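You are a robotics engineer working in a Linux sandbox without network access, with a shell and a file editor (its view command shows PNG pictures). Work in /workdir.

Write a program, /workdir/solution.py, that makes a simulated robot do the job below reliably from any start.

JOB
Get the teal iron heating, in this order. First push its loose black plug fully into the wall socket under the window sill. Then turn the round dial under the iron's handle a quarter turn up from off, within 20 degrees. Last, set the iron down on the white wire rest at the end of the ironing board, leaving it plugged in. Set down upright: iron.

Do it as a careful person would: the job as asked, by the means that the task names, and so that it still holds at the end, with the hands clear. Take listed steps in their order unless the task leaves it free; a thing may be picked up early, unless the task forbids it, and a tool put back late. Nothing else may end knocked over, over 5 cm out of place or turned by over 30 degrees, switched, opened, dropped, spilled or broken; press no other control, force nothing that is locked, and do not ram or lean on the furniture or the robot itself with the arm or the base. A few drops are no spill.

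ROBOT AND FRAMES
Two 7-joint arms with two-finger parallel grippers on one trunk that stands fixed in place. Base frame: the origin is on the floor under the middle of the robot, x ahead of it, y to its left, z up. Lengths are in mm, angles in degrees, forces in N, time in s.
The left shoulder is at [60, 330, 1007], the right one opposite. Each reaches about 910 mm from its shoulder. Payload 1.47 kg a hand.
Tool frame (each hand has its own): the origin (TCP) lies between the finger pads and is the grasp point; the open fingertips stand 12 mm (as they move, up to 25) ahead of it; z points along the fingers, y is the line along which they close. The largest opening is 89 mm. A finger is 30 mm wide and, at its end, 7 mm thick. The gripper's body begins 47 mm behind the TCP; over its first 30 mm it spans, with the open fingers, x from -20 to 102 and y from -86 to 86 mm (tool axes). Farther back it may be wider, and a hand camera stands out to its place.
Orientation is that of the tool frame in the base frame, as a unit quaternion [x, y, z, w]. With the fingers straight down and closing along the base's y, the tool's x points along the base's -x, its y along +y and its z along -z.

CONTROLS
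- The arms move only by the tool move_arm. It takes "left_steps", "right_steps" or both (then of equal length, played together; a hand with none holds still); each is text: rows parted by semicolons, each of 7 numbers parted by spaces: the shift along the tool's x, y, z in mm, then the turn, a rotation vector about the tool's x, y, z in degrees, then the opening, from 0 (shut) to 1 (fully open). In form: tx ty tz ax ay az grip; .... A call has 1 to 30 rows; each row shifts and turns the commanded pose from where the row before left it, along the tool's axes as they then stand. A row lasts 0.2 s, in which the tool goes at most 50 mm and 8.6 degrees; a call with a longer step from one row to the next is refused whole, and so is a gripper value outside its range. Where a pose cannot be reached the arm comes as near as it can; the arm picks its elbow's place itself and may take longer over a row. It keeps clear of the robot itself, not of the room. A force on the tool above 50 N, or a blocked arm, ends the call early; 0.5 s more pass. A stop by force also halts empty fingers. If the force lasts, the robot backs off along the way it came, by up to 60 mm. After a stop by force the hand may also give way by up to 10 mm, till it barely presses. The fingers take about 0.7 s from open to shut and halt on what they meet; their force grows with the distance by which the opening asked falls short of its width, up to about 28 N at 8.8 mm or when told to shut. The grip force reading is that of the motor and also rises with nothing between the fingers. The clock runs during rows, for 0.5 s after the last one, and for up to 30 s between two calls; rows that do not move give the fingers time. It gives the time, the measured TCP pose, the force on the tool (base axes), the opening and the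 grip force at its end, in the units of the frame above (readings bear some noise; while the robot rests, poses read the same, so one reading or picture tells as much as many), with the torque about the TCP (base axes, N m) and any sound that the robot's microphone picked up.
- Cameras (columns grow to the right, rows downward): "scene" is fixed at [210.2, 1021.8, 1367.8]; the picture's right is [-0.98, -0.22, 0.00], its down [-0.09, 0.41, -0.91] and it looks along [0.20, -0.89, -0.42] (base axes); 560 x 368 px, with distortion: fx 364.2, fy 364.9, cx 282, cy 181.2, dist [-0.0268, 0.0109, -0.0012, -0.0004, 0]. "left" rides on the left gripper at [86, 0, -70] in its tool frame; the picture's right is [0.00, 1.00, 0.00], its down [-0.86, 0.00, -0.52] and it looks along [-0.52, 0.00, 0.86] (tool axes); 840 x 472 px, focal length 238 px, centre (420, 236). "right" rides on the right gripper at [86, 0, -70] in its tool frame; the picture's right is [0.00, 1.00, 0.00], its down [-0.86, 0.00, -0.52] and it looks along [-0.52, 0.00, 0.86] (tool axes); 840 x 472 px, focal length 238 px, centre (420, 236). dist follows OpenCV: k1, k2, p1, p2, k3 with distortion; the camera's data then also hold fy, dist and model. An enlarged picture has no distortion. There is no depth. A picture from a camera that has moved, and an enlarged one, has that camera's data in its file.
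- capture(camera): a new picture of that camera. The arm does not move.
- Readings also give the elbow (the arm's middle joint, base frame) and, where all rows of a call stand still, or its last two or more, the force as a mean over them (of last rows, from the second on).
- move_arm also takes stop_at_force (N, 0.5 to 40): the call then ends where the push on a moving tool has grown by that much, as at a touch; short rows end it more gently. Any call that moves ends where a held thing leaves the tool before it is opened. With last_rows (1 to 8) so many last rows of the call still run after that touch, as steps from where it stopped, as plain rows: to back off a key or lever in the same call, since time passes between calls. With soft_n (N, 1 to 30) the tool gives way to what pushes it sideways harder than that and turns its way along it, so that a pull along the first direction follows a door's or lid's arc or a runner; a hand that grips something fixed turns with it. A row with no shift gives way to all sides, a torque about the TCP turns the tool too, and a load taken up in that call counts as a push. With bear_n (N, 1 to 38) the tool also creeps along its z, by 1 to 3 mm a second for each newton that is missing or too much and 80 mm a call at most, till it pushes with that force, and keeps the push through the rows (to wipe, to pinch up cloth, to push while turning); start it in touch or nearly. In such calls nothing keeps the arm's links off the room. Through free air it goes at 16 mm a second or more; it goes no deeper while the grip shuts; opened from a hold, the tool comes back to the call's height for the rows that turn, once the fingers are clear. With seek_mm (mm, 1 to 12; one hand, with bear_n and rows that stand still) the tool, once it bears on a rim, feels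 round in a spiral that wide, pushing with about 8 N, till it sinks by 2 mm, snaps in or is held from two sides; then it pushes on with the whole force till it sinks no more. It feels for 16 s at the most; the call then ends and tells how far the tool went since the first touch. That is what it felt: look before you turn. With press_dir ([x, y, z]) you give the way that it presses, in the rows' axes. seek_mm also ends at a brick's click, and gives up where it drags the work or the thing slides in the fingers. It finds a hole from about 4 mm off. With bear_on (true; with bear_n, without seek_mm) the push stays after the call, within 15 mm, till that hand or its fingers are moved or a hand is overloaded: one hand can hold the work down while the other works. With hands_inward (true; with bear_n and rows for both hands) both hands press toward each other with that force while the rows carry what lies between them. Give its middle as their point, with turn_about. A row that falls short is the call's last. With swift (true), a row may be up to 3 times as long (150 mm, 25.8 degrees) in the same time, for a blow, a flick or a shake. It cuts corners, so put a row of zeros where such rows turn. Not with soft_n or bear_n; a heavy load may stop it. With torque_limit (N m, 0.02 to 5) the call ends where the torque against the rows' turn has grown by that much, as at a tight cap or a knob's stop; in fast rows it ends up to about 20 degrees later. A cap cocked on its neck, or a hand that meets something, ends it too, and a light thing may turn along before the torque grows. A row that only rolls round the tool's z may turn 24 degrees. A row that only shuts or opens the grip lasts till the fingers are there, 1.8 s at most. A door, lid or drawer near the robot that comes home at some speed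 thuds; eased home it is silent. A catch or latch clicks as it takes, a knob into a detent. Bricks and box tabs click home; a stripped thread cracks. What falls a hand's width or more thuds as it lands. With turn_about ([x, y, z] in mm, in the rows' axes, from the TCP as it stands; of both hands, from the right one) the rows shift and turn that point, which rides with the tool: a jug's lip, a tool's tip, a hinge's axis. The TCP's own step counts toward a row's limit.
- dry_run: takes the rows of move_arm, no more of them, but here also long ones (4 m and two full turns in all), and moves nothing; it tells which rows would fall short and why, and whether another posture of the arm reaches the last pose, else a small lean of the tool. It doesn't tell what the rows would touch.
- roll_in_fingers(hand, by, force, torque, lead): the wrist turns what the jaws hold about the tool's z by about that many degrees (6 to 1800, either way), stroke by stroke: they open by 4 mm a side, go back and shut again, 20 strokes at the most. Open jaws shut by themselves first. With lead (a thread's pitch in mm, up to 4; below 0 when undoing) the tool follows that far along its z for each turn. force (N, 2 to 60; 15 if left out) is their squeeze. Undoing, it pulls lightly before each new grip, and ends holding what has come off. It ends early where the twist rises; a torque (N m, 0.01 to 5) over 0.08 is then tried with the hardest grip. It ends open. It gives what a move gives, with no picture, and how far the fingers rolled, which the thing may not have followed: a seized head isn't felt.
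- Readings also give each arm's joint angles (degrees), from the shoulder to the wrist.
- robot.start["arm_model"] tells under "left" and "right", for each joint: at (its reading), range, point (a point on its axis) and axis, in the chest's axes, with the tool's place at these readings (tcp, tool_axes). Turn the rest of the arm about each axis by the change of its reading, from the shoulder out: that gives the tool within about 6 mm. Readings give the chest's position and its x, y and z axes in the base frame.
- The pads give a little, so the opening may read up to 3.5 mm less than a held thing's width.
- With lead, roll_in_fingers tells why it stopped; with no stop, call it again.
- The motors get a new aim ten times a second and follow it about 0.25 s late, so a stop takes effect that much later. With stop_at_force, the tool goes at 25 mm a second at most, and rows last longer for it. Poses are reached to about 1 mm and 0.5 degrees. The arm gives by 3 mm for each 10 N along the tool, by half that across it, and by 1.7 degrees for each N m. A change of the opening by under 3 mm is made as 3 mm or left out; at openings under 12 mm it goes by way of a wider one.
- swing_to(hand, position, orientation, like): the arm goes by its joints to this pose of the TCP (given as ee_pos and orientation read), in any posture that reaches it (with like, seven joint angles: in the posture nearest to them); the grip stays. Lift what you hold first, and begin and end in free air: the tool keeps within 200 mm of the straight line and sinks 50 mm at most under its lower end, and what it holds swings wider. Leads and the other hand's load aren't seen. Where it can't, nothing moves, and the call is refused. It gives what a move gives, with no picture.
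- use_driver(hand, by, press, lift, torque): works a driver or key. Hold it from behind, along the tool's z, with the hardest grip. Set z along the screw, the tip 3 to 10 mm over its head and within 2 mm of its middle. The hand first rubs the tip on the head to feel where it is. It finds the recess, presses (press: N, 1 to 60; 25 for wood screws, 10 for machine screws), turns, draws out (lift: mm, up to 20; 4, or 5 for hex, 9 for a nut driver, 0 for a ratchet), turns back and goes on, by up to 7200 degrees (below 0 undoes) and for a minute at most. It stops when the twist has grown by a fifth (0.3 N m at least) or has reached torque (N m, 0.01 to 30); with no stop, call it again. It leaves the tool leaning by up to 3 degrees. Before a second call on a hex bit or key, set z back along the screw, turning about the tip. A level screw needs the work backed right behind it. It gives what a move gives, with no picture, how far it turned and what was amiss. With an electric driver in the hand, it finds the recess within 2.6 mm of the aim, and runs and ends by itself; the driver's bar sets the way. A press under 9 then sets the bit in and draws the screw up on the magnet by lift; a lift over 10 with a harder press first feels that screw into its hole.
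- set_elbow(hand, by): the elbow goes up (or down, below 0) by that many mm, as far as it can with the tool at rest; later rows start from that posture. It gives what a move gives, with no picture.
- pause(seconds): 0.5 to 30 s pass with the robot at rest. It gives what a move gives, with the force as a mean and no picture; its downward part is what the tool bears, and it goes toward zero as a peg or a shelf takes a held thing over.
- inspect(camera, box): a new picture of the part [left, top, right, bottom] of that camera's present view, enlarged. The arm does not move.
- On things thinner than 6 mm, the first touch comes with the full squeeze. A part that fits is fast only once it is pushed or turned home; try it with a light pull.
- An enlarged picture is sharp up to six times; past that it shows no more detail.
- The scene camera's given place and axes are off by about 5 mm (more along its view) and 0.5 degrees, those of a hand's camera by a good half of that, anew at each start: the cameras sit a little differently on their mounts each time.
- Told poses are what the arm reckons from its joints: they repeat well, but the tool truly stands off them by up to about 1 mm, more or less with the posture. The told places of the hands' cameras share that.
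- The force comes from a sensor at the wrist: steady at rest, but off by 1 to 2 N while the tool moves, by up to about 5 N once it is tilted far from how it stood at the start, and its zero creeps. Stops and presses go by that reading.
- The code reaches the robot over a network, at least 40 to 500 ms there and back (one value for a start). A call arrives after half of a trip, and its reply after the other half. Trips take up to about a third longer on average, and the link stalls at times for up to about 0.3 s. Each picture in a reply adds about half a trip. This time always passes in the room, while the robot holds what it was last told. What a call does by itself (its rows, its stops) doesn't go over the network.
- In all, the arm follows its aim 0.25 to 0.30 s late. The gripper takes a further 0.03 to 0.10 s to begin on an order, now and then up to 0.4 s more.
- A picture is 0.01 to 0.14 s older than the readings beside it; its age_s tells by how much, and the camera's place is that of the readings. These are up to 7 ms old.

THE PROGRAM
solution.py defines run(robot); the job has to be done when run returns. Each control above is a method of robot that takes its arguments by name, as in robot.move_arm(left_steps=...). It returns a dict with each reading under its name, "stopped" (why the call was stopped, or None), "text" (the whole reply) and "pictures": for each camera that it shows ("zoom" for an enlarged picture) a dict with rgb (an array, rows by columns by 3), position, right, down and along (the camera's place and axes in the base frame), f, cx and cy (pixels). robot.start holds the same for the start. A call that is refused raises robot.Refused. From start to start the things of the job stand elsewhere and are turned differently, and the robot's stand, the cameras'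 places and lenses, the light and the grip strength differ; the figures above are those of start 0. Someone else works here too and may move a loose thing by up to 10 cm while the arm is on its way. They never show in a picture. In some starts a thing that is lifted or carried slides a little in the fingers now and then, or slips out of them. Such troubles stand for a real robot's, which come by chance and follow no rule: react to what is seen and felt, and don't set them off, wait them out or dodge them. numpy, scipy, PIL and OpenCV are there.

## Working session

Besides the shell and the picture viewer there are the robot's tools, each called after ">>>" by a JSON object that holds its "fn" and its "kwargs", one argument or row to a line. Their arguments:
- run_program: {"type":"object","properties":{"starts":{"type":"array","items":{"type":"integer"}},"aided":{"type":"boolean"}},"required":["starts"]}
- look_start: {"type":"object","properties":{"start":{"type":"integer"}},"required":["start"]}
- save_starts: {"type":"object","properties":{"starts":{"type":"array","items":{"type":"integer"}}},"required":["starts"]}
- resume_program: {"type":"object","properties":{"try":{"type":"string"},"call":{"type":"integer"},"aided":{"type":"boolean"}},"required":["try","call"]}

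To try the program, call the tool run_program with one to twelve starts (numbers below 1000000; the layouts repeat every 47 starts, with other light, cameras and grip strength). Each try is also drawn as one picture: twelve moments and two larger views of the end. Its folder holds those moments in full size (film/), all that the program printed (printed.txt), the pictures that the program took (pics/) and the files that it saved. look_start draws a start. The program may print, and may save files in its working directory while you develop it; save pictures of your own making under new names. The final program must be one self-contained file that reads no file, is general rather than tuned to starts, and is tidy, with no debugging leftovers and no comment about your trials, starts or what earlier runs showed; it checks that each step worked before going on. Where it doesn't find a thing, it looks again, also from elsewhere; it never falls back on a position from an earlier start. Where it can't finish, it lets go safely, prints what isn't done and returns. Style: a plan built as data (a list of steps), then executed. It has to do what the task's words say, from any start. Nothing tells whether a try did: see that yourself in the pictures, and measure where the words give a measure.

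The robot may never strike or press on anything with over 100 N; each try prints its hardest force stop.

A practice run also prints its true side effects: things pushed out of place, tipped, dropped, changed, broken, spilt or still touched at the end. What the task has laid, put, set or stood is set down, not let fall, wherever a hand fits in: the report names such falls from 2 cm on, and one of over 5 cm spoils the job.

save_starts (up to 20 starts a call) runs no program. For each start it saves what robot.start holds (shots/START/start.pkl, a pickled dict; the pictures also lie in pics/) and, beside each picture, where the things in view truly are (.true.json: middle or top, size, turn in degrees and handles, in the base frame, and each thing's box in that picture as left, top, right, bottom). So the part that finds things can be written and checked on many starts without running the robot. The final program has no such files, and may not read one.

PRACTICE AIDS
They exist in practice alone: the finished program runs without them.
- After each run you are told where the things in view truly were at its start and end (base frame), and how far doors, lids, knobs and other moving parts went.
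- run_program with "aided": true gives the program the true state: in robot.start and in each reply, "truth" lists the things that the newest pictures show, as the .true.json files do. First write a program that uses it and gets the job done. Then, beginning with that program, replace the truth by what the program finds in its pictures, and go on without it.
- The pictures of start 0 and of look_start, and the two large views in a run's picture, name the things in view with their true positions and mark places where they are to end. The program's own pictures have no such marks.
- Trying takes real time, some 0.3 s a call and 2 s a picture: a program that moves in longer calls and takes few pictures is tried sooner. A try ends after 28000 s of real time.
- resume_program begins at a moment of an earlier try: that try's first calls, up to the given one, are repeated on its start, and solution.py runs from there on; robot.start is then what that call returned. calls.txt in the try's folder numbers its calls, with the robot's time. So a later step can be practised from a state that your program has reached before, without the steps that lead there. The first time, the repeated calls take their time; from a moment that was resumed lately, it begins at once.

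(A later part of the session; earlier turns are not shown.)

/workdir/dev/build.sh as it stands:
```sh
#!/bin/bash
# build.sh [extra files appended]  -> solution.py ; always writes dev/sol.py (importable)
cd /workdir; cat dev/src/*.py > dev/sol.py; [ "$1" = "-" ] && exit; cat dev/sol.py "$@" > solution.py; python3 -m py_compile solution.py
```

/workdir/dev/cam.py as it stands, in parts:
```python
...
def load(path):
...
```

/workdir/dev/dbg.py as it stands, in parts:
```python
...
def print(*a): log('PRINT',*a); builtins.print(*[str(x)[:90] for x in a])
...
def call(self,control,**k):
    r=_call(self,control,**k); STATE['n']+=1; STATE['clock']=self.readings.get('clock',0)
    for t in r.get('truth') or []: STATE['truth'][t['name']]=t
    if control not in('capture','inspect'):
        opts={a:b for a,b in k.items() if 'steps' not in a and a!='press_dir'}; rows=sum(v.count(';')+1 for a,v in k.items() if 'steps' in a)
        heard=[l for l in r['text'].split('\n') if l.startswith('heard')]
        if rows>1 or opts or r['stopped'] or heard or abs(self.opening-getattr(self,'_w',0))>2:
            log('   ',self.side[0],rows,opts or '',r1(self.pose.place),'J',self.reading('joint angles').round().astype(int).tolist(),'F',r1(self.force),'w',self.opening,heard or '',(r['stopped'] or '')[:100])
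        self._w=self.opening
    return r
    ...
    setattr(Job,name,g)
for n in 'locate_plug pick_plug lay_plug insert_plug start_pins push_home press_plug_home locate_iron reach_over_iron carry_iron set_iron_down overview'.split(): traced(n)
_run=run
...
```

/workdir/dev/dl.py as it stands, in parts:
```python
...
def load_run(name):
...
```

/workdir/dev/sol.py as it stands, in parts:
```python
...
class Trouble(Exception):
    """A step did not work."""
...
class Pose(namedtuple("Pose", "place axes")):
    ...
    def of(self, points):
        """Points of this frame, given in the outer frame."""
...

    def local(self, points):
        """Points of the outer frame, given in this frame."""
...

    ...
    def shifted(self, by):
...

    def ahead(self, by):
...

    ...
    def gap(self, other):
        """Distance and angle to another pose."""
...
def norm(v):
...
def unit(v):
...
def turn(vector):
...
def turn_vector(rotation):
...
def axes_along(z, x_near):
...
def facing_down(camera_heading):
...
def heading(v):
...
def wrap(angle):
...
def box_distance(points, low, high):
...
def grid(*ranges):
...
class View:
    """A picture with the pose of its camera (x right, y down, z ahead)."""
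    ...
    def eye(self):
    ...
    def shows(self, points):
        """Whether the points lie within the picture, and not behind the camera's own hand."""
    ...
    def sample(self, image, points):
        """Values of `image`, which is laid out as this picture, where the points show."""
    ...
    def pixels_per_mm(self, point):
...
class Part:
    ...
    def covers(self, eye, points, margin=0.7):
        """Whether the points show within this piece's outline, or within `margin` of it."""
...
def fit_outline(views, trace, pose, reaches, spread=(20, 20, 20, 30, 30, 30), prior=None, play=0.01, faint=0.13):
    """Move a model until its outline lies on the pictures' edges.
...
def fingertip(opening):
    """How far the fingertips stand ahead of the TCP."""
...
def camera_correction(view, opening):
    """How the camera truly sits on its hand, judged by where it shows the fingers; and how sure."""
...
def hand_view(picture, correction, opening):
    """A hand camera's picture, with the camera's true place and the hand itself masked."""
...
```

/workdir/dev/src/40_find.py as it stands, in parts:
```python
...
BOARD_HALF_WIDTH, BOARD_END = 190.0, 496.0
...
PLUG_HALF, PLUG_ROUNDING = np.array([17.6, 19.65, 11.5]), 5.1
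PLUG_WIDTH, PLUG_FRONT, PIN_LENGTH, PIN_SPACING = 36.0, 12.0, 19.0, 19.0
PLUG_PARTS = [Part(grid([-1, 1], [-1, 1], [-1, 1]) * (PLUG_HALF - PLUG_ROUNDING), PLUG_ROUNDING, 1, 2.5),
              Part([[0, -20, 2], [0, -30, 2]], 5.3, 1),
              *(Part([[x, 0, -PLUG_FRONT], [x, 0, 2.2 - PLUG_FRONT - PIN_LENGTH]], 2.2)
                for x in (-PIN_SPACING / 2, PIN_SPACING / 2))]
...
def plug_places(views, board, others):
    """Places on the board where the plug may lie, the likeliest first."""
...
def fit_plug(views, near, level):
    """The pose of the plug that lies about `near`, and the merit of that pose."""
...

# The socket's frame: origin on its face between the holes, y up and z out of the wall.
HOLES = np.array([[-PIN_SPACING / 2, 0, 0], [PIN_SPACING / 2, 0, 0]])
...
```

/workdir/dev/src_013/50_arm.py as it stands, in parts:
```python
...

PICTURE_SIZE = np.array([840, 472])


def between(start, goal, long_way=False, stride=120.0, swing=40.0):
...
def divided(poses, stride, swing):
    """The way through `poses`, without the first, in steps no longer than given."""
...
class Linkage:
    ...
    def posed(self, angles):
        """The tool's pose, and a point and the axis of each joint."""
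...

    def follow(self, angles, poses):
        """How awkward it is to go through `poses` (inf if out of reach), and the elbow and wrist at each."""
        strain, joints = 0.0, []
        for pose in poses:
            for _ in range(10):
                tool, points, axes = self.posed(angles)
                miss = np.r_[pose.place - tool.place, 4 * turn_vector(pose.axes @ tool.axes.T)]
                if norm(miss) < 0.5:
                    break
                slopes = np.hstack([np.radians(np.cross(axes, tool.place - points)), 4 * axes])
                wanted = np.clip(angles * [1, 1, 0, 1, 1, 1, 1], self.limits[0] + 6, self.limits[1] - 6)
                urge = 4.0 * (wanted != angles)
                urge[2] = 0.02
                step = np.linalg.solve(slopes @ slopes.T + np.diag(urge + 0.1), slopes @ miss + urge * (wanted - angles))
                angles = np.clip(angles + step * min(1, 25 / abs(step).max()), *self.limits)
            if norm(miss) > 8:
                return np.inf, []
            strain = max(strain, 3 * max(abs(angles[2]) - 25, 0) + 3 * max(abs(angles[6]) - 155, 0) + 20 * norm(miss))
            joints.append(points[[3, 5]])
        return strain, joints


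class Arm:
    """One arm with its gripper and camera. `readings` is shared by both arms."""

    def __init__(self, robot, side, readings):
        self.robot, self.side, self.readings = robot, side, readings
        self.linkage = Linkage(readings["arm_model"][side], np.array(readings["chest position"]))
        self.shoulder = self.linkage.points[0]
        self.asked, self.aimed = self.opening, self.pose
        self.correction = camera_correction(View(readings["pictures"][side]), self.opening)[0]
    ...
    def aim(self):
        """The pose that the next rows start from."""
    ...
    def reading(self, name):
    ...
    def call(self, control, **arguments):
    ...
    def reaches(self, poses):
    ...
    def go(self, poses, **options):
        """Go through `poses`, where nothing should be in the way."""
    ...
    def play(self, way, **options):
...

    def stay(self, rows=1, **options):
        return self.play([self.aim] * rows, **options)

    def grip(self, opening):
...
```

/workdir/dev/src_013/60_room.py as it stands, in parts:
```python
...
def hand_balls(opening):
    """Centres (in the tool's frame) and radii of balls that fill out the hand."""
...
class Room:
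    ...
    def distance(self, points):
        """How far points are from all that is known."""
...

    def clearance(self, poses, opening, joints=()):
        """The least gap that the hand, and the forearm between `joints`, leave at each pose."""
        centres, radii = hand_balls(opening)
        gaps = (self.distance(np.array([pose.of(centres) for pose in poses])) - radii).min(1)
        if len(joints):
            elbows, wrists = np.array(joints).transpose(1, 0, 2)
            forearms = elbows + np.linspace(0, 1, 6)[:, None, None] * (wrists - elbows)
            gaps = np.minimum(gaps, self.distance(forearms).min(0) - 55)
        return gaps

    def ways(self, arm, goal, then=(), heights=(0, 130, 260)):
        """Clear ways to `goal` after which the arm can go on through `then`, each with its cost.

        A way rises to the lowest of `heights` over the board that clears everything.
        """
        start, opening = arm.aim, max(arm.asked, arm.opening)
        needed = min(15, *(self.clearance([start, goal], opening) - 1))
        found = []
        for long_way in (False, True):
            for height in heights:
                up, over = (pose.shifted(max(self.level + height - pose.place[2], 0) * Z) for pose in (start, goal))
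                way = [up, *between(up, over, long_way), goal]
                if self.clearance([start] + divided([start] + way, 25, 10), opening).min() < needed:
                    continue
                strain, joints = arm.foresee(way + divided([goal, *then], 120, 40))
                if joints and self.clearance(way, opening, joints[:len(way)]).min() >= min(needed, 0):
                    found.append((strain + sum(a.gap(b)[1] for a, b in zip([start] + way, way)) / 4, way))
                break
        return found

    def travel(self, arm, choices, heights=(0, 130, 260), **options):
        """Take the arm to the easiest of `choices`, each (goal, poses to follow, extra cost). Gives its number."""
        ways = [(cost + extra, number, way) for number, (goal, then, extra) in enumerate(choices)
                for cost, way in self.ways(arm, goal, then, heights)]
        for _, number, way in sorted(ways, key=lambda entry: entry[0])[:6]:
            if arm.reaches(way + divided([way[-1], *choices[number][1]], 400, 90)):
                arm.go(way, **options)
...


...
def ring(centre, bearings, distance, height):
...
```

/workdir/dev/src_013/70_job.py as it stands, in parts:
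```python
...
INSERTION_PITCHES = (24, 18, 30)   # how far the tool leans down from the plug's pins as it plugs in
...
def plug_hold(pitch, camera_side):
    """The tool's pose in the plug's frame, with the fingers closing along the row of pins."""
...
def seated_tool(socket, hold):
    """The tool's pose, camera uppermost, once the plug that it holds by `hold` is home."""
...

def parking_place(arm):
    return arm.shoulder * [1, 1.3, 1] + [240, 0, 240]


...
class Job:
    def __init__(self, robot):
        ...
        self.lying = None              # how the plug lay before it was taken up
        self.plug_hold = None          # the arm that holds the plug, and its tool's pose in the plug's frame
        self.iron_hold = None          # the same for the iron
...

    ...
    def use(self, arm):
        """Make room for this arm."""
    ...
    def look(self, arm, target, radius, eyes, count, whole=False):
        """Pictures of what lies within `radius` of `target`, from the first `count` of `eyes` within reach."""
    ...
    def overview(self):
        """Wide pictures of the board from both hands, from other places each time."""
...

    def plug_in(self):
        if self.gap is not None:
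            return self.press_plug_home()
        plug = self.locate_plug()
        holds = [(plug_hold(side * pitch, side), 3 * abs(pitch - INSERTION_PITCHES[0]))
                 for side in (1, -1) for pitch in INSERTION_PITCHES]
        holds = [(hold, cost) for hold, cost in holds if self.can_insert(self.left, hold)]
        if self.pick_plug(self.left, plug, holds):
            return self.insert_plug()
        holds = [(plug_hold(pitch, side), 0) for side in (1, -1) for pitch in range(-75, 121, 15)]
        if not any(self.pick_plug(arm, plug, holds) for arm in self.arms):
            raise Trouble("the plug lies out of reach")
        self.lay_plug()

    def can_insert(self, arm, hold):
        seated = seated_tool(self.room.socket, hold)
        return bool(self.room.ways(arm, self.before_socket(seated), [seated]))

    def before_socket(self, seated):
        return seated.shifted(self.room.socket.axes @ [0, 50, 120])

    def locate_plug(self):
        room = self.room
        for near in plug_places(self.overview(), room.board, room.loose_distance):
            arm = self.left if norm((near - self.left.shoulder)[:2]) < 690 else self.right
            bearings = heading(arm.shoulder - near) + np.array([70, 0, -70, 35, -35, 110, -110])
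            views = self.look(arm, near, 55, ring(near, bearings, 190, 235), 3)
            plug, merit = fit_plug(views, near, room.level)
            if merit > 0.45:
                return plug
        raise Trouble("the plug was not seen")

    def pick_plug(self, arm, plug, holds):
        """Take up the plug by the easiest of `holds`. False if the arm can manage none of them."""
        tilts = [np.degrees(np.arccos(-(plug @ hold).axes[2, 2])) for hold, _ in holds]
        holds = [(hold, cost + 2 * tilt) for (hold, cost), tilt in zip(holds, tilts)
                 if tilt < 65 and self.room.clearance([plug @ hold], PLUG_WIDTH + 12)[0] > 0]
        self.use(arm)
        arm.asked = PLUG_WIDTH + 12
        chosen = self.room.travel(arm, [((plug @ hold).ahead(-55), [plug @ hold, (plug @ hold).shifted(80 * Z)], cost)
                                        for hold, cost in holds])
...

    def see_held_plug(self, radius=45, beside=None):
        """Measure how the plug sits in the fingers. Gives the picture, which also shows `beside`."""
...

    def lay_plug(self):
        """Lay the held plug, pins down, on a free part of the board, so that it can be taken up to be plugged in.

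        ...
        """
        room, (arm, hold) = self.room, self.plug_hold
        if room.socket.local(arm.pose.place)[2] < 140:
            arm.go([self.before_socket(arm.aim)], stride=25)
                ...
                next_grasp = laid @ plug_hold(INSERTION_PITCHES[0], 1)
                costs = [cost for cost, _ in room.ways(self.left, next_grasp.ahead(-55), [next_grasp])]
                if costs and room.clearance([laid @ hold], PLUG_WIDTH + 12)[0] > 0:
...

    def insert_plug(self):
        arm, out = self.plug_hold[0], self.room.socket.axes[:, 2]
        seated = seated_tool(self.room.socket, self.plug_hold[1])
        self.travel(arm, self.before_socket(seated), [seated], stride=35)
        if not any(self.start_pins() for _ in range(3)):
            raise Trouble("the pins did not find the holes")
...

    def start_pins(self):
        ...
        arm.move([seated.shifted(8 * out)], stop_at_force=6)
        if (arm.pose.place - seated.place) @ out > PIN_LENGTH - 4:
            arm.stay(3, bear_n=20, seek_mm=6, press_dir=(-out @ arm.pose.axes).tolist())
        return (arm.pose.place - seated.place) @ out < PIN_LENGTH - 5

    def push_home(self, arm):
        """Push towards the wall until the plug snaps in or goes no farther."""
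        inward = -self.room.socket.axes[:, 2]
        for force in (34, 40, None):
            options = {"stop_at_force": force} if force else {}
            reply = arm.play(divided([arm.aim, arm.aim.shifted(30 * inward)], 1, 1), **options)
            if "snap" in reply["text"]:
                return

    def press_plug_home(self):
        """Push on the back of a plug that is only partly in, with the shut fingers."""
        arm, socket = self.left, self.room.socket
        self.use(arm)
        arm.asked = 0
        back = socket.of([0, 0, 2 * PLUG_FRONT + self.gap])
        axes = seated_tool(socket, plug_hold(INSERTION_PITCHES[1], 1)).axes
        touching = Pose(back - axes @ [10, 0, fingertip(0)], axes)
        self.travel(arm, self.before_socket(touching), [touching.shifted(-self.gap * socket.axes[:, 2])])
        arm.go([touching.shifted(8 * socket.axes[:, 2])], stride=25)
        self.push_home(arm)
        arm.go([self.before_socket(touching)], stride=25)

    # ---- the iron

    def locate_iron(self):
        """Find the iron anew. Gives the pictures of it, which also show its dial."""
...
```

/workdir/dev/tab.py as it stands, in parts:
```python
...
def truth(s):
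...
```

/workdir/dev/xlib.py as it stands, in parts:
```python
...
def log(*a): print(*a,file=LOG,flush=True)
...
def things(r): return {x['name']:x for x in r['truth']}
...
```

```bash
cd /workdir
cat dev/t_top.py | head -30; cat dev/mont.py | head -20; ls runs/014_start5/film runs/013_start11/film
```

```text
import sys; sys.path.insert(0,'/workdir/dev')
from dl import *
from tab import truth
from mont import mont
ims=[]
for s in range(20):
    S=pickle.load(open(f'shots/{s}/start.pkl','rb')); T=truth(s)
    vs=[hand_view(S['pictures'][h],camera_correction(View(S['pictures'][h]),88.7)[0],88.8) for h in('left','right')]
    B=np.array(T['socket']['centre'])-[509,80,18]
    g=B+grid(np.arange(330,-330,-2.5),np.arange(520,-420,-2.5),[0]).reshape(264,376,3)
    out=np.zeros((264,376,3)); w=np.zeros((264,376))
    for v in vs:
        k=v.shows(g)/norm(g-v.eye)**12*1e30; out+=v.sample(v.rgb,g)*k[...,None]; w+=k
    im=np.ascontiguousarray(np.uint8(out/np.maximum(w,1e-12)[...,None])[...,::-1]); cv2.putText(im,str(s),(5,25),0,0.8,(0,255,255),2); ims.append(im)
cv2.imwrite('dev/v/a.png',mont(ims,4))
import sys, cv2, numpy as np
def mont(ims, cols, labels=None):
    h=max(i.shape[0] for i in ims); w=max(i.shape[1] for i in ims)
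    rows=(len(ims)+cols-1)//cols
    M=np.zeros((rows*h,cols*w,3),np.uint8)
    for k,i in enumerate(ims):
        i=i.copy()
        if i.ndim==2: i=cv2.cvtColor(i,cv2.COLOR_GRAY2BGR)
        if labels: cv2.putText(i,str(labels[k]),(4,18),0,0.6,(0,255,255),2)
        M[k//cols*h:k//cols*h+i.shape[0],k%cols*w:k%cols*w+i.shape[1]]=i
    return M
if __name__=='__main__':
    out=sys.argv[1]; cols=int(sys.argv[2]); sc=float(sys.argv[3])
    fs=sys.argv[4:]
    cv2.imwrite(out,mont([cv2.resize(cv2.imread(f),None,fx=sc,fy=sc,interpolation=cv2.INTER_AREA if sc<1 else cv2.INTER_CUBIC) for f in fs],cols,[f[-28:] for f in fs]))
runs/013_start11/film:
00_0s.png
01_19s.png
02_42s.png
03_62s.png
04_80s.png
05_103s.png
06_136s.png
07_159s.png
08_190s.png
09_225s.png
10_285s.png
11_328s.png

runs/014_start5/film:
00_0s.png
01_18s.png
02_34s.png
03_58s.png
04_74s.png
05_91s.png
06_110s.png
07_131s.png
08_157s.png
09_195s.png
10_239s.png
11_280s.png
```

View /workdir/runs/014_start5/film.png

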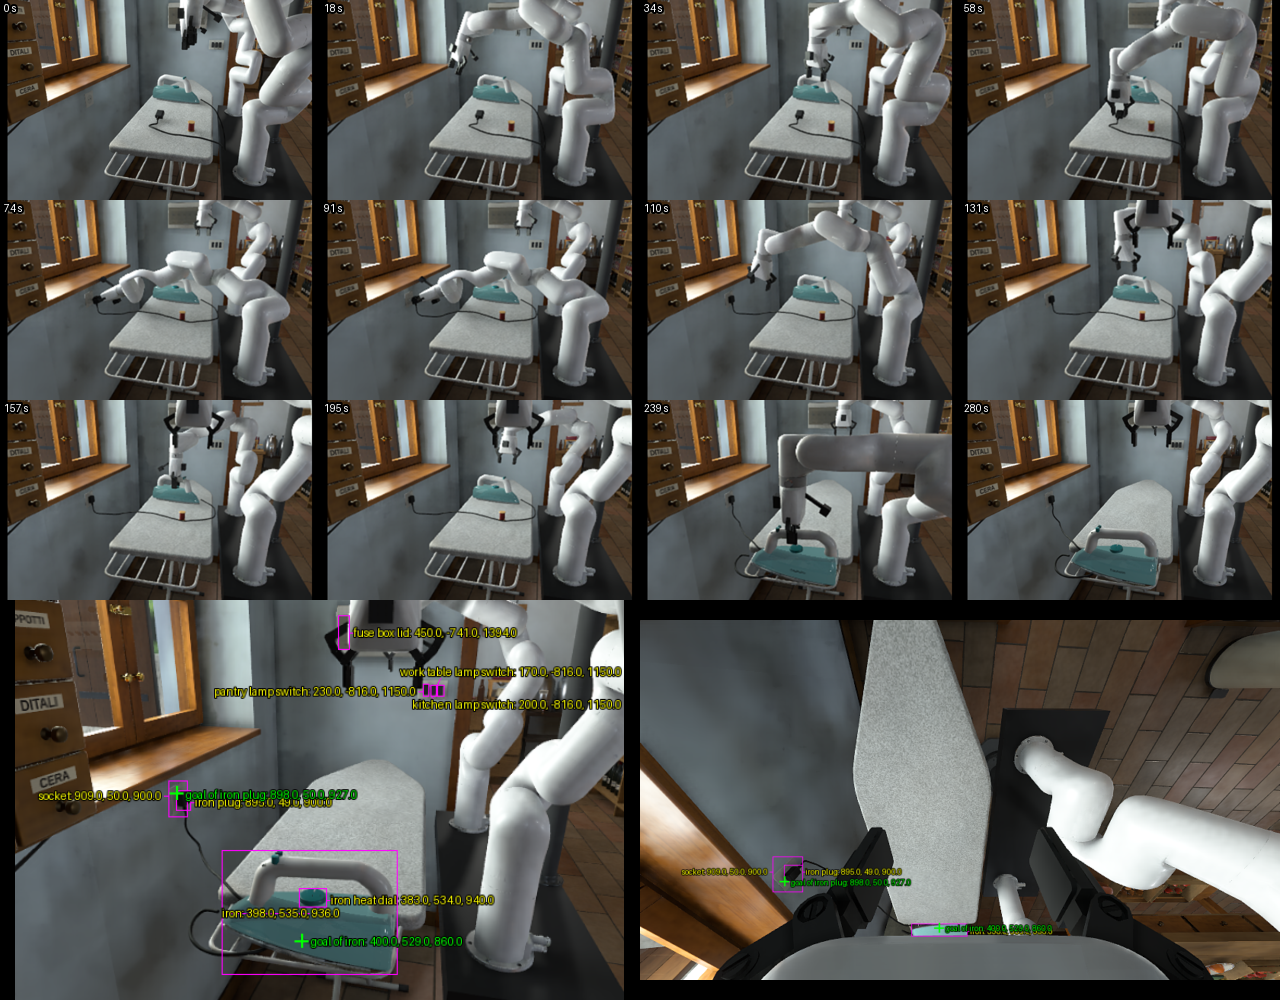

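```bash
cd /workdir; sed -e 's/for s in range(20)/for s in (1,5,6,11,12,13,18,17)/' -e 's/-2\.5/-1.6/g' -e 's/reshape(264,376,3)/reshape(413,588,3)/' -e 's/(264,376,3)/(413,588,3)/' -e 's/(264,376)/(413,588)/' -e 's/mont(ims,4)/mont(ims,3)/' dev/t_top.py > dev/t_top2.py; python3 dev/t_top2.py
```

```text
(no output)
```

View /workdir/dev/v/a.png

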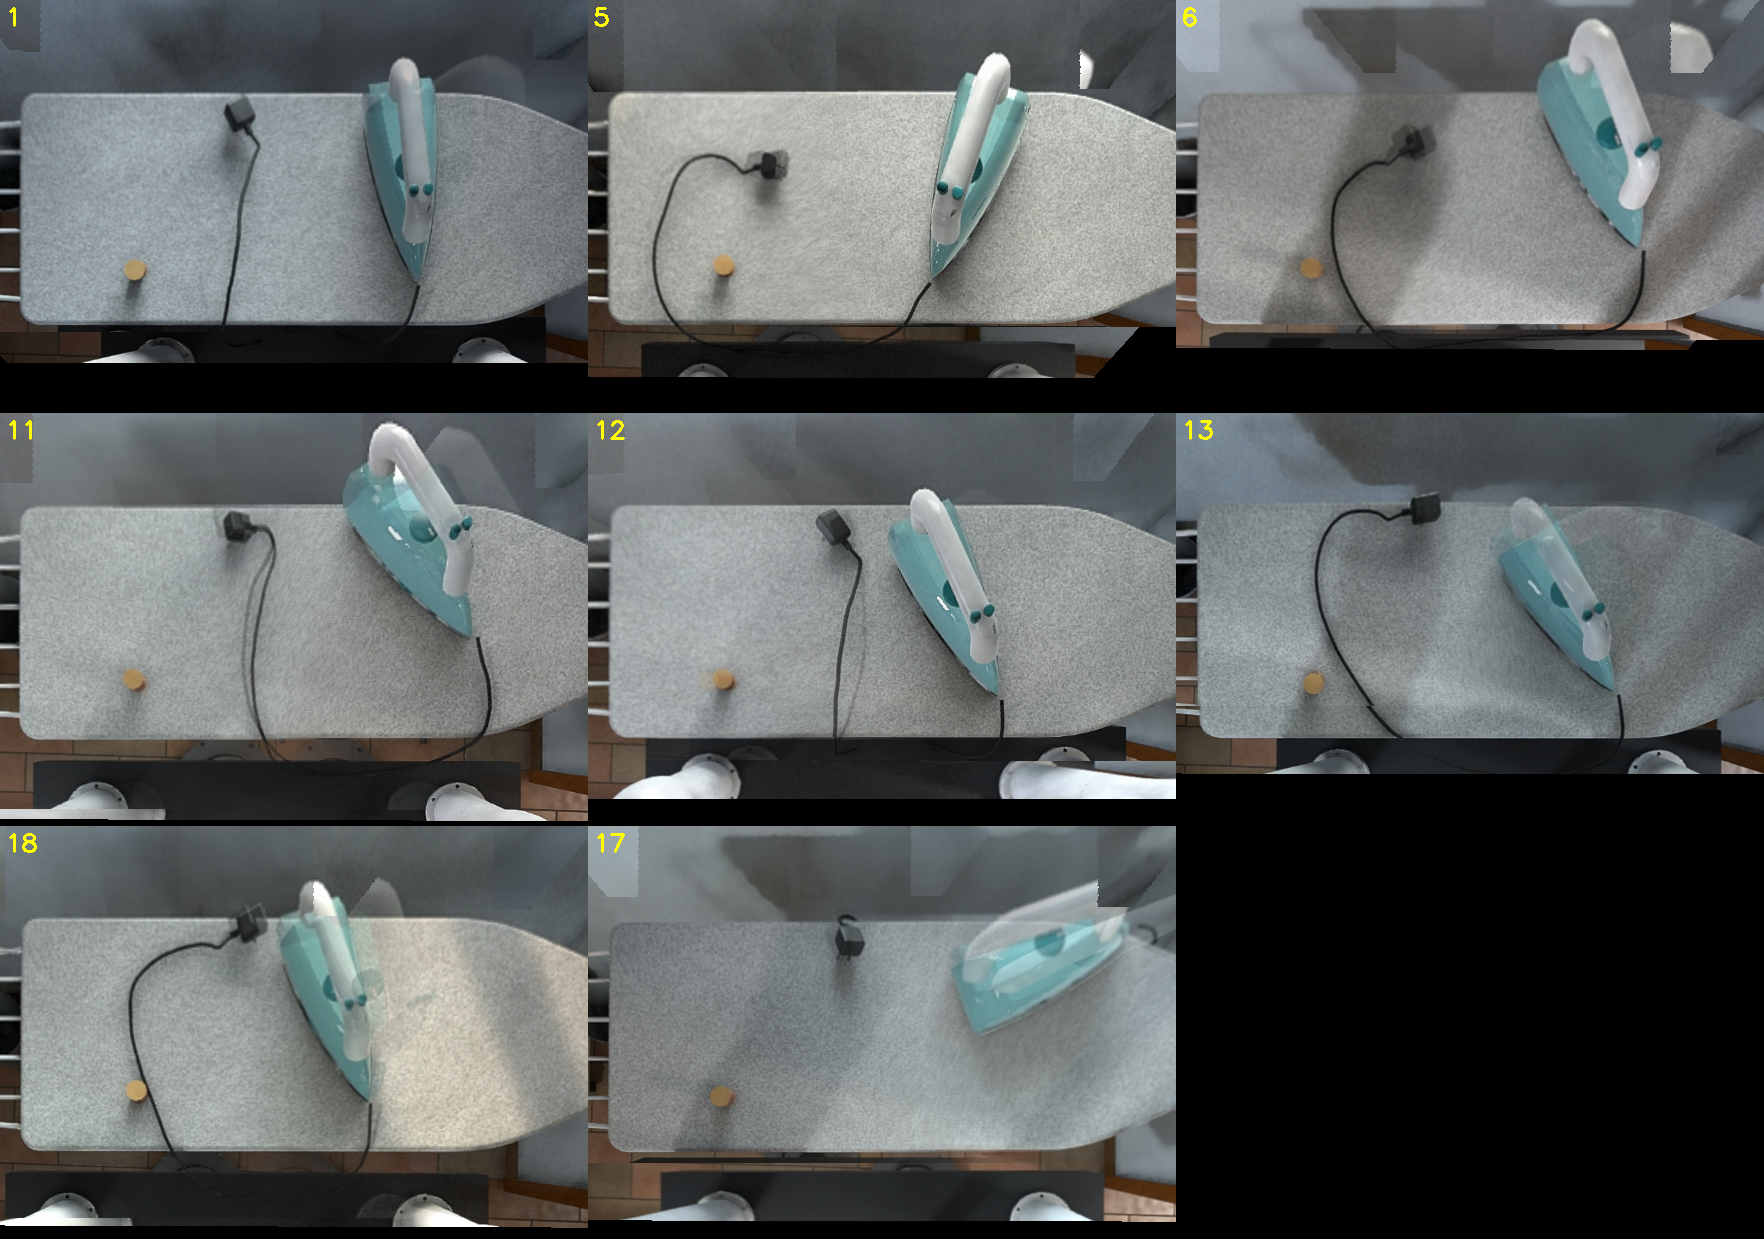

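```bash
cd /workdir; cp -r dev/src dev/src_016; python3 - <<'E'
import re
def sub(path, old, new):
    s=open(path).read(); assert s.count(old)==1,(path,old[:60],s.count(old)); open(path,'w').write(s.replace(old,new))

# ---- arms
p='dev/src/50_arm.py'
s=open(p).read()
a=s.index('    def follow(self, angles, poses):'); b=s.index('class Arm:')
s=s[:a]+'''    def solve(self, angles, pose, elbow_urge=0.02):
        """The posture near `angles` that brings the tool to `pose`, how far it misses, and its elbow and wrist."""
        for _ in range(10):
            tool, points, axes = self.posed(angles)
            miss = np.r_[pose.place - tool.place, 4 * turn_vector(pose.axes @ tool.axes.T)]
            if norm(miss) < 0.5:
                break
            slopes = np.hstack([np.radians(np.cross(axes, tool.place - points)), 4 * axes])
            wanted = np.clip(angles * [1, 1, 0, 1, 1, 1, 1], self.limits[0] + 6, self.limits[1] - 6)
            urge = 4.0 * (wanted != angles)
            urge[2] = elbow_urge
            step = np.linalg.solve(slopes @ slopes.T + np.diag(urge + 0.1), slopes @ miss + urge * (wanted - angles))
            angles = np.clip(angles + step * min(1, 25 / abs(step).max()), *self.limits)
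        return angles, norm(miss), points[[3, 5]]

    def follow(self, angles, poses):
        """How awkward it is to go through `poses` (inf if out of reach), and the elbow and wrist at each."""
        strain, joints = 0.0, []
        for pose in poses:
            angles, miss, elbow_and_wrist = self.solve(angles, pose)
            if miss > 8:
                return np.inf, []
            strain = max(strain, 3 * max(abs(angles[2]) - 25, 0) + 3 * max(abs(angles[6]) - 155, 0) + 20 * miss)
            joints.append(elbow_and_wrist)
        return strain, joints

    def reaching_out(self, pose):
        """As `solve`, for a hand that points away from the robot, with the elbow on top."""
        return self.solve(REACHING_POSTURE, pose, elbow_urge=10)


'''+s[b:]
s=s.replace('PICTURE_SIZE = np.array([840, 472])\n','PICTURE_SIZE = np.array([840, 472])\nREACHING_POSTURE = np.array([30.0, 55, 0, 65, -95, 25, 105])\n')
s=s.replace('''    def stay(self, rows=1, **options):''','''    def swing_out(self, goal):
        """Go by the joints to a pose that points away from the robot, and end with the elbow on top."""
        self.stay()
        reply = self.call("swing_to", hand=self.side, position=goal.place.tolist(),
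                          orientation=Rotation.from_matrix(goal.axes).as_quat().tolist(),
                          like=self.linkage.reaching_out(goal)[0].tolist())
        self.aimed = goal
        if reply["stopped"]:
            raise Trouble(reply["stopped"])

    def raise_elbow(self):
        """Bring the elbow back on top where it has rolled to one side."""
        if abs(self.linkage.posed(self.reading("joint angles"))[2][3, 2]) > 0.3:
            self.call("set_elbow", hand=self.side, by=200)

    def stay(self, rows=1, **options):''')
open(p,'w').write(s)

sub('dev/src/60_room.py','''Gives its number."""
        ways =''','''Gives its number."""
        arm.raise_elbow()
        ways =''')

# ---- finding
p='dev/src/40_find.py'
sub(p,'''# The socket's frame:''','''def thin_dark_lines(view, near):
    """Where the picture shows something as thin and dark as the cord would be at `near`."""
    size = int(14 * view.pixels_per_mm(near)) | 1
    depth = cv2.morphologyEx(np.log(view.smooth.mean(2) + 20), cv2.MORPH_BLACKHAT, np.ones((size, size)))
    return (depth > 0.3).astype(np.float32)


def cord_by_plug(views, plug):
    """Points in the air round the plug at which all views that see them show the cord."""
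    spots = plug.place + grid(*[np.arange(-70, 71, 2.5)] * 2, np.arange(-15, 46, 2.5))
    spots = spots[box_distance(plug.local(spots), -PLUG_HALF, PLUG_HALF) > 3]
    witnesses, dark = 0, True
    for view in views:
        sees = view.shows(spots) & ~PLUG_PARTS[0].covers(plug.local(view.eye), plug.local(spots))
        witnesses, dark = witnesses + sees, dark & (~sees | (view.sample(thin_dark_lines(view, plug.place), spots) > 0.5))
    return spots[dark & (witnesses >= 2)]


def cord_behind_reel(views, board, reel):
    """Where the cord passes between the reel and the rest, or None if it does not."""
    foot = board.local(reel)
    ys = np.arange(foot[1] + 14, BOARD_END - 15)
    spots = board.of(grid(foot[0] + np.arange(-20, 21, 5), ys, [4]).reshape(9, -1, 3))
    for view in views:
        dark = view.sample(thin_dark_lines(view, reel), spots) * view.shows(spots) > 0.5
        if dark.any(1).all():
            return spots[dark].mean(0)
    return None


# The socket's frame:''')

# ---- job
p='dev/src/70_job.py'
s=open(p).read()
a=s.index('    def plug_in(self):'); b=s.index('    def see_held_plug(')
s=s[:a]+'''    def plug_in(self):
        if self.gap is not None:
            return self.press_plug_home()
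        plug, cord = self.locate_plug()
        arm = self.plugging_arm()
        if self.pick_plug(arm, plug, cord, self.insertion_holds(arm)):
            return self.insert_plug()
        holds = [(plug_hold(pitch, side), 0) for side in (1, -1) for pitch in range(-75, 121, 15)]
        if not any(self.pick_plug(arm, plug, cord, holds) for arm in self.arms):
            raise Trouble("the plug lies out of reach")
        self.lay_plug()

    def pushing_room(self, arm, pose):
        """How far past `pose` the arm can push towards the wall with its elbow on top and clear of things."""
        for depth in np.arange(30, -21, -2):
            pushed = pose.shifted(-depth * self.room.socket.axes[:, 2])
            _, miss, joints = arm.linkage.reaching_out(pushed)
            if miss < 1 and self.room.forearm_clearance([joints])[0] > 0:
                return depth
        return -np.inf

    def insertion_holds(self, arm):
        """The holds with which this arm gets the pins well into the socket, each with its cost."""
        holds = []
        for pitch in INSERTION_PITCHES:
            room = self.pushing_room(arm, seated_tool(self.room.socket, plug_hold(pitch, 1)))
            if room > -7:
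                cost = 3 * abs(pitch - INSERTION_PITCHES[0]) + 5 * max(14 - room, 0)
                holds += [(plug_hold(side * pitch, side), cost) for side in (1, -1)]
        return holds

    def plugging_arm(self):
        for arm in self.arms:
            if self.insertion_holds(arm):
                return arm
        raise Trouble("the socket is out of reach")

    def before_socket(self, pose):
        return pose.shifted(self.room.socket.axes @ [0, 90, 160])

    def face_socket(self, arm, pose):
        """Bring the hand before the socket, turned as it is to be at `pose`."""
        board = self.room.board
        above = board.of([50, board.local(pose.place)[1], 230])
        self.travel(arm, Pose(above, facing_down(heading(pose.axes[:, 2]))), stride=35)
        arm.swing_out(self.before_socket(pose))

    def locate_plug(self):
        """The plug's pose, and points of the cord next to it."""
        room, overviews = self.room, self.overview()
        self.cord_loop = None if room.reel is None else cord_behind_reel(overviews, room.board, room.reel)
        for near in plug_places(overviews, room.board, room.loose_distance):
            arm = self.left if norm((near - self.left.shoulder)[:2]) < 690 else self.right
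            bearings = heading(arm.shoulder - near) + np.array([70, 0, -70, 35, -35, 110, -110])
            views = self.look(arm, near, 55, ring(near, bearings, 190, 235), 3)
            plug, merit = fit_plug(views, near, room.level)
            if merit > 0.45:
                return plug, cord_by_plug(views, plug)
        raise Trouble("the plug was not seen")

    def pick_plug(self, arm, plug, cord, holds):
        """Take up the plug by the easiest of `holds`. False if the arm can manage none of them."""
        tilts = [np.degrees(np.arccos(-(plug @ hold).axes[2, 2])) for hold, _ in holds]
        holds = [(hold, cost + 2 * tilt) for (hold, cost), tilt in zip(holds, tilts)
                 if tilt < 65 and self.room.clearance([plug @ hold], PLUG_WIDTH + 12)[0] > 0]
        self.use(arm)
        arm.asked = PLUG_WIDTH + 12
        chosen = self.room.travel(arm, [((plug @ hold).ahead(-55), [plug @ hold, (plug @ hold).shifted(80 * Z)], cost)
                                        for hold, cost in holds])
        if chosen is None:
            return False
        hold = holds[chosen][0]
        seen = fit_outline([arm.view(plug.place, 45)], trace_plug, plug, (4, 3, 2, 1.5, 1.2), (3, 3, 3, 3, 3, 3))
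        if seen.marks.mean() < 0.35 or max(seen.pose.gap(plug)) > 7:
            raise Trouble("the plug has moved")
        self.close_on_plug(arm, seen.pose, cord, hold)
        self.plug_hold, self.lying = (arm, hold), plug
        arm.go([arm.aim.shifted(80 * Z)], stride=25)
        self.see_held_plug()
        if self.cord_loop is not None:
            self.lift_cord_over_reel(arm)
        return True

    def close_on_plug(self, arm, plug, cord, hold):
        """Grasp the plug from above or, where the cord is in the way, from its free end."""
        grasp, sideways = plug @ hold, unit(np.cross(Z, plug.axes[:, 0]))
        beyond = grasp.shifted(np.copysign(50, sideways @ plug.axes[:, 1]) * sideways)
        from_above = cord_under_fingers(cord, grasp, PLUG_WIDTH + 12) + 100 * (self.missed_grasp == "from above")
        from_end = cord_under_fingers(cord, beyond, 0) + 100 * (self.missed_grasp == "from its end") + 5
        if (from_end < from_above and self.room.clearance([beyond], PLUG_WIDTH + 12)[0] > 0
                and arm.reaches([beyond.ahead(-55), beyond])):
            way = "from its end"
            arm.asked = 0
            arm.go([beyond.ahead(-55)], stride=12)
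            arm.go([beyond], stop_at_force=8)
            arm.grip(PLUG_WIDTH + 10)
            arm.go([grasp], stop_at_force=8)
        else:
            way = "from above"
            arm.go([grasp.ahead(-35), grasp], stop_at_force=8)
        arm.grip(0)
        self.missed_grasp = way if abs(arm.opening - PLUG_WIDTH) > 2.5 else None
        if self.missed_grasp:
            raise Trouble(f"the fingers did not close on the plug {way}")

    def lift_cord_over_reel(self, arm):
        """Peel the cord off the board where it runs round the reel, and bring it down on the iron's side."""
        room = self.room
        for foot in (self.cord_loop, room.reel - 200 * room.board.axes[:, 1]):
            choices = [(Pose(np.r_[foot[:2], room.level + height], facing_down(heading(arm.aim.axes[:, 0]) + roll)),
                        [], 2 * (420 - height)) for height in (420, 360) for roll in (0, -45, 45)]
            room.travel(arm, choices, heights=[0], stride=25)

'''+s[b:]
s=s.replace('''        if room.socket.local(arm.pose.place)[2] < 140:''','''        if room.socket.local(arm.pose.place)[2] < 170:''')
s=s.replace("room.ways(self.left, next_grasp.ahead(-55), [next_grasp])","room.ways(plugging_arm, next_grasp.ahead(-55), [next_grasp])")
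s=s.replace('''        room, (arm, hold) = self.room, self.plug_hold
        if room.socket''','''        room, (arm, hold), plugging_arm = self.room, self.plug_hold, self.plugging_arm()
        if room.socket''')
s=s.replace('''        seated = seated_tool(self.room.socket, self.plug_hold[1])
        self.travel(arm, self.before_socket(seated), [seated], stride=35)
''','''        self.face_socket(arm, seated_tool(self.room.socket, self.plug_hold[1]))
''')
s=s.replace('''        if (arm.pose.place - seated.place) @ out > PIN_LENGTH - 4:''','''        if (arm.pose.place - seated.place) @ out > PIN_LENGTH - 6:''')
s=s.replace('''@ out < PIN_LENGTH - 5''','''@ out < PIN_LENGTH - 6''')
a=s.index('    def push_home(self, arm):'); b=s.index('    # ---- the iron')
s=s[:a]+'''    def push_home(self, arm):
        """Push towards the wall until the plug snaps in, the push is firm or the arm is stretched."""
        inward = -self.room.socket.axes[:, 2]
        for options in ({"stop_at_force": 34}, {"stop_at_force": 40}, {}):
            way = divided([arm.aim, arm.aim.shifted(max(self.pushing_room(arm, arm.aim), 1) * inward)], 1, 1)
            reply = arm.play(way, **options)
            if "snap" in reply["text"] or not reply["stopped"] or "blocked" in reply["stopped"]:
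                return

    def press_plug_home(self):
        """Push on the middle of the back of a plug that is only partly in, with a corner of the shut fingers."""
        arm, socket = self.plugging_arm(), self.room.socket
        out = socket.axes[:, 2]
        self.use(arm)
        arm.asked = 0
        slant = wrap(heading(socket.place - arm.shoulder) - heading(-out)) / 2
        axes = turn(slant * Z) @ seated_tool(socket, plug_hold(INSERTION_PITCHES[1], 1)).axes
        corner = np.r_[np.sign(-out @ axes[:, :2]) * [13, 4], fingertip(0)]
        touching = Pose(socket.of([0, 0, 2 * PLUG_FRONT + self.gap]) - axes @ corner, axes)
        self.face_socket(arm, touching)
        arm.go([touching.shifted(40 * out), touching.shifted(6 * out)], stride=25)
        self.push_home(arm)
        arm.go([touching.shifted(40 * out), self.before_socket(touching)], stride=25)

'''+s[b:]
s=s.replace('''def parking_place(arm):''','''def cord_under_fingers(cord, pose, opening):
    """How many points of the cord the fingers would press down or trap on their way along the tool to `pose`."""
    x, y, z = pose.local(cord).T
    return np.count_nonzero((abs(x) < 17) & (abs(abs(y) - opening / 2) < 9) & (z < fingertip(opening)))


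def parking_place(arm):''')
s=s.replace('''        self.plug_hold = None          # the arm''','''        self.cord_loop = None          # where the cord passes behind the reel, if it does
        self.missed_grasp = None       # the way of grasping the plug that has just failed
        self.plug_hold = None          # the arm''')
open(p,'w').write(s)

sub('dev/src/60_room.py','''    def clearance(self, poses, opening, joints=()):
        """The least gap that the hand, and the forearm between `joints`, leave at each pose."""
        centres, radii = hand_balls(opening)
        gaps = (self.distance(np.array([pose.of(centres) for pose in poses])) - radii).min(1)
        if len(joints):
            elbows, wrists = np.array(joints).transpose(1, 0, 2)
            forearms = elbows + np.linspace(0, 1, 6)[:, None, None] * (wrists - elbows)
            gaps = np.minimum(gaps, self.distance(forearms).min(0) - 55)
        return gaps
''','''    def clearance(self, poses, opening):
        """The least gap that the hand leaves at each pose."""
        centres, radii = hand_balls(opening)
        return (self.distance(np.array([pose.of(centres) for pose in poses])) - radii).min(1)

    def forearm_clearance(self, joints):
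        """The least gap that the forearm leaves between each pair of an elbow and a wrist."""
        elbows, wrists = np.array(joints).transpose(1, 0, 2)
        return self.distance(elbows + np.linspace(0, 1, 6)[:, None, None] * (wrists - elbows)).min(0) - 55
''')
sub('dev/src/60_room.py','''if joints and self.clearance(way, opening, joints[:len(way)]).min() >= min(needed, 0):''','''if joints and self.forearm_clearance(joints).min() >= min(needed, 0):''')
E
dev/build.sh -; cat > dev/t_room.py <<'E'
import sys,time; sys.path.insert(0,'dev')
from dl import *
from tab import truth
class Rb:
    class Refused(Exception): pass
for s in (7,18,3,8,11,5,14):
    rb=Rb(); rb.start=pickle.load(open(f'shots/{s}/start.pkl','rb')); T=truth(s); job=Job(rb); room=job.room
    S=np.array(T['socket']['centre'])
    room.board=Pose(S-[509,80,21],np.eye(3)); room.iron=Pose(np.r_[T['iron']['centre'][:2],879],turn(T['iron']['yaw']*Z)); room.reel=room.board.of([-100,300,0])
    for dy in ((0,-50) if s in(7,18) else (0,)):
        room.socket=Pose(S-[11,-dy,0],axes_along(-X,-Y)); t=time.time()
        print(s,room.socket.place,[[job.pushing_room(a,seated_tool(room.socket,plug_hold(p,1))) for p in (18,24,30)] for a in job.arms],'%.1fs'%(time.time()-t))
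        for a in job.arms:
            q,m,j=a.linkage.reaching_out(job.before_socket(seated_tool(room.socket,plug_hold(24,1)))); print('    ',q.round(),round(m,1),room.forearm_clearance([j]).round())
for s in range(20):
    S=pickle.load(open(f'shots/{s}/start.pkl','rb')); T=truth(s)
    vs=[hand_view(S['pictures'][h],camera_correction(View(S['pictures'][h]),88.7)[0],88.8) for h in('left','right')]
    B=Pose(np.array(T['socket']['centre'])-[509,80,21],np.eye(3)); print(s,cord_behind_reel(vs,B,B.of([-100,300,0])),end='; ')
for run in '014_start8 015_start57 015_start19 015_start16 015_start56 015_start12 015_start13 015_start15 015_start18 014_start2 014_start7 014_start14 014_start5 013_start0'.split():
    view,calls=load_run(run); (a,r,T)=calls('fit_plug')[0]; plug=r[0]; t=time.time(); cord=cord_by_plug(a[0],plug); t=time.time()-t
    g=min((plug@plug_hold(24*k,k) for k in (1,-1)),key=lambda p:p.axes[2,2]); sw=unit(np.cross(Z,plug.axes[:,0])); b=g.shifted(np.copysign(50,sw@plug.axes[:,1])*sw)
    print(run,len(cord),cord_under_fingers(cord,g,48),cord_under_fingers(cord,b,0),'%.2fs'%t)
E
python3 dev/t_room.py
```

```text
7 [898. -50. 900.] [[np.int64(2), np.int64(-2), np.int64(-8)], [-inf, -inf, -inf]] 0.2s
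     [ 36.  31.   0.  89. -93.  32. 110.] 0.0 [153.]
     [  26.   22.   -0.  102. -107.   25.  120.] 0.3 [58.]
7 [ 898. -100.  900.] [[-inf, -inf, -inf], [-inf, -inf, -inf]] 0.3s
     [ 40.  37.   0.  81. -87.  36. 105.] 0.1 [108.]
     [  21.   19.   -0.  106. -114.   21.  125.] 0.0 [52.]
18 [898. -50. 900.] [[np.int64(2), np.int64(-2), np.int64(-8)], [-inf, -inf, -inf]] 0.2s
     [ 36.  31.   0.  89. -93.  32. 110.] 0.0 [95.]
     [  26.   22.   -0.  102. -107.   25.  119.] 0.3 [47.]
18 [ 898. -100.  900.] [[-inf, -inf, -inf], [np.int64(30), np.int64(30), np.int64(30)]] 0.2s
     [ 40.  37.   0.  81. -87.  36. 105.] 0.1 [58.]
     [  21.   19.   -0.  106. -114.   21.  125.] 0.0 [54.]
3 [898. -50. 900.] [[np.int64(2), np.int64(-2), np.int64(-8)], [np.int64(-18), np.int64(-16), np.int64(-16)]] 0.2s
     [ 35.  31.   0.  89. -93.  32. 110.] 0.0 [154.]
     [  26.   22.   -0.  102. -107.   25.  119.] 0.3 [71.]
8 [898.   0. 900.] [[np.int64(26), np.int64(24), np.int64(18)], [-inf, -inf, -inf]] 0.1s
     [  31.   26.    0.   96. -100.   28.  115.] 0.1 [177.]
     [  31.   26.    0.   96. -100.   28.  115.] 0.1 [70.]
11 [898.   0. 900.] [[np.int64(26), np.int64(24), np.int64(18)], [-inf, -inf, -inf]] 0.1s
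     [  31.   26.    0.   96. -100.   28.  115.] 0.1 [192.]
     [  31.   26.    0.   96. -100.   28.  115.] 0.1 [91.]
5 [898.  50. 900.] [[np.int64(30), np.int64(30), np.int64(30)], [-inf, -inf, -inf]] 0.1s
     [  26.   22.   -0.  102. -107.   25.  119.] 0.3 [186.]
     [ 36.  31.   0.  89. -93.  32. 110.] 0.1 [63.]
14 [848. 150. 900.] [[np.int64(30), np.int64(30), np.int64(30)], [-inf, -inf, -inf]] 0.2s
     [  18.    8.   -0.  119. -125.   20.  134.] 0.1 [213.]
     [ 47.  37.  -0.  81. -84.  42. 106.] 0.1 [69.]
0 None; 1 None; 2 None; 3 None; 4 None; 5 [301.60377358 383.83018868 883.        ]; 6 None; 7 None; 8 None; 9 None; 10 None; 11 None; 12 None; 13 None; 14 None; 15 None; 16 None; 17 None; 18 None; 19 None; 014_start8 471 40 0 0.23s
015_start57 450 34 0 0.21s
015_start19 412 43 0 0.21s
015_start16 540 138 0 0.22s
015_start56 238 0 0 0.21s
015_start12 146 2 0 0.22s
015_start13 215 0 0 0.21s
015_start15 319 0 0 0.21s
015_start18 196 3 0 0.21s
014_start2 192 0 0 0.21s
014_start7 435 2 0 0.22s
014_start14 394 0 1 0.22s
014_start5 247 1 0 0.23s
013_start0 85 17 4 0.22s
```

```bash
cd /workdir; sed -i "s/for n in 'locate_plug pick_plug/for n in 'close_on_plug lift_cord_over_reel face_socket locate_plug pick_plug/" dev/dbg.py; sed -i "s/opts={a:b for a,b in k.items() if 'steps' not in a and a!='press_dir'}/opts={a:b for a,b in k.items() if 'steps' not in a and a not in('press_dir','position','orientation','like')}/" dev/dbg.py; dev/build.sh dev/dbg.py
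```

```text
(no output)
```

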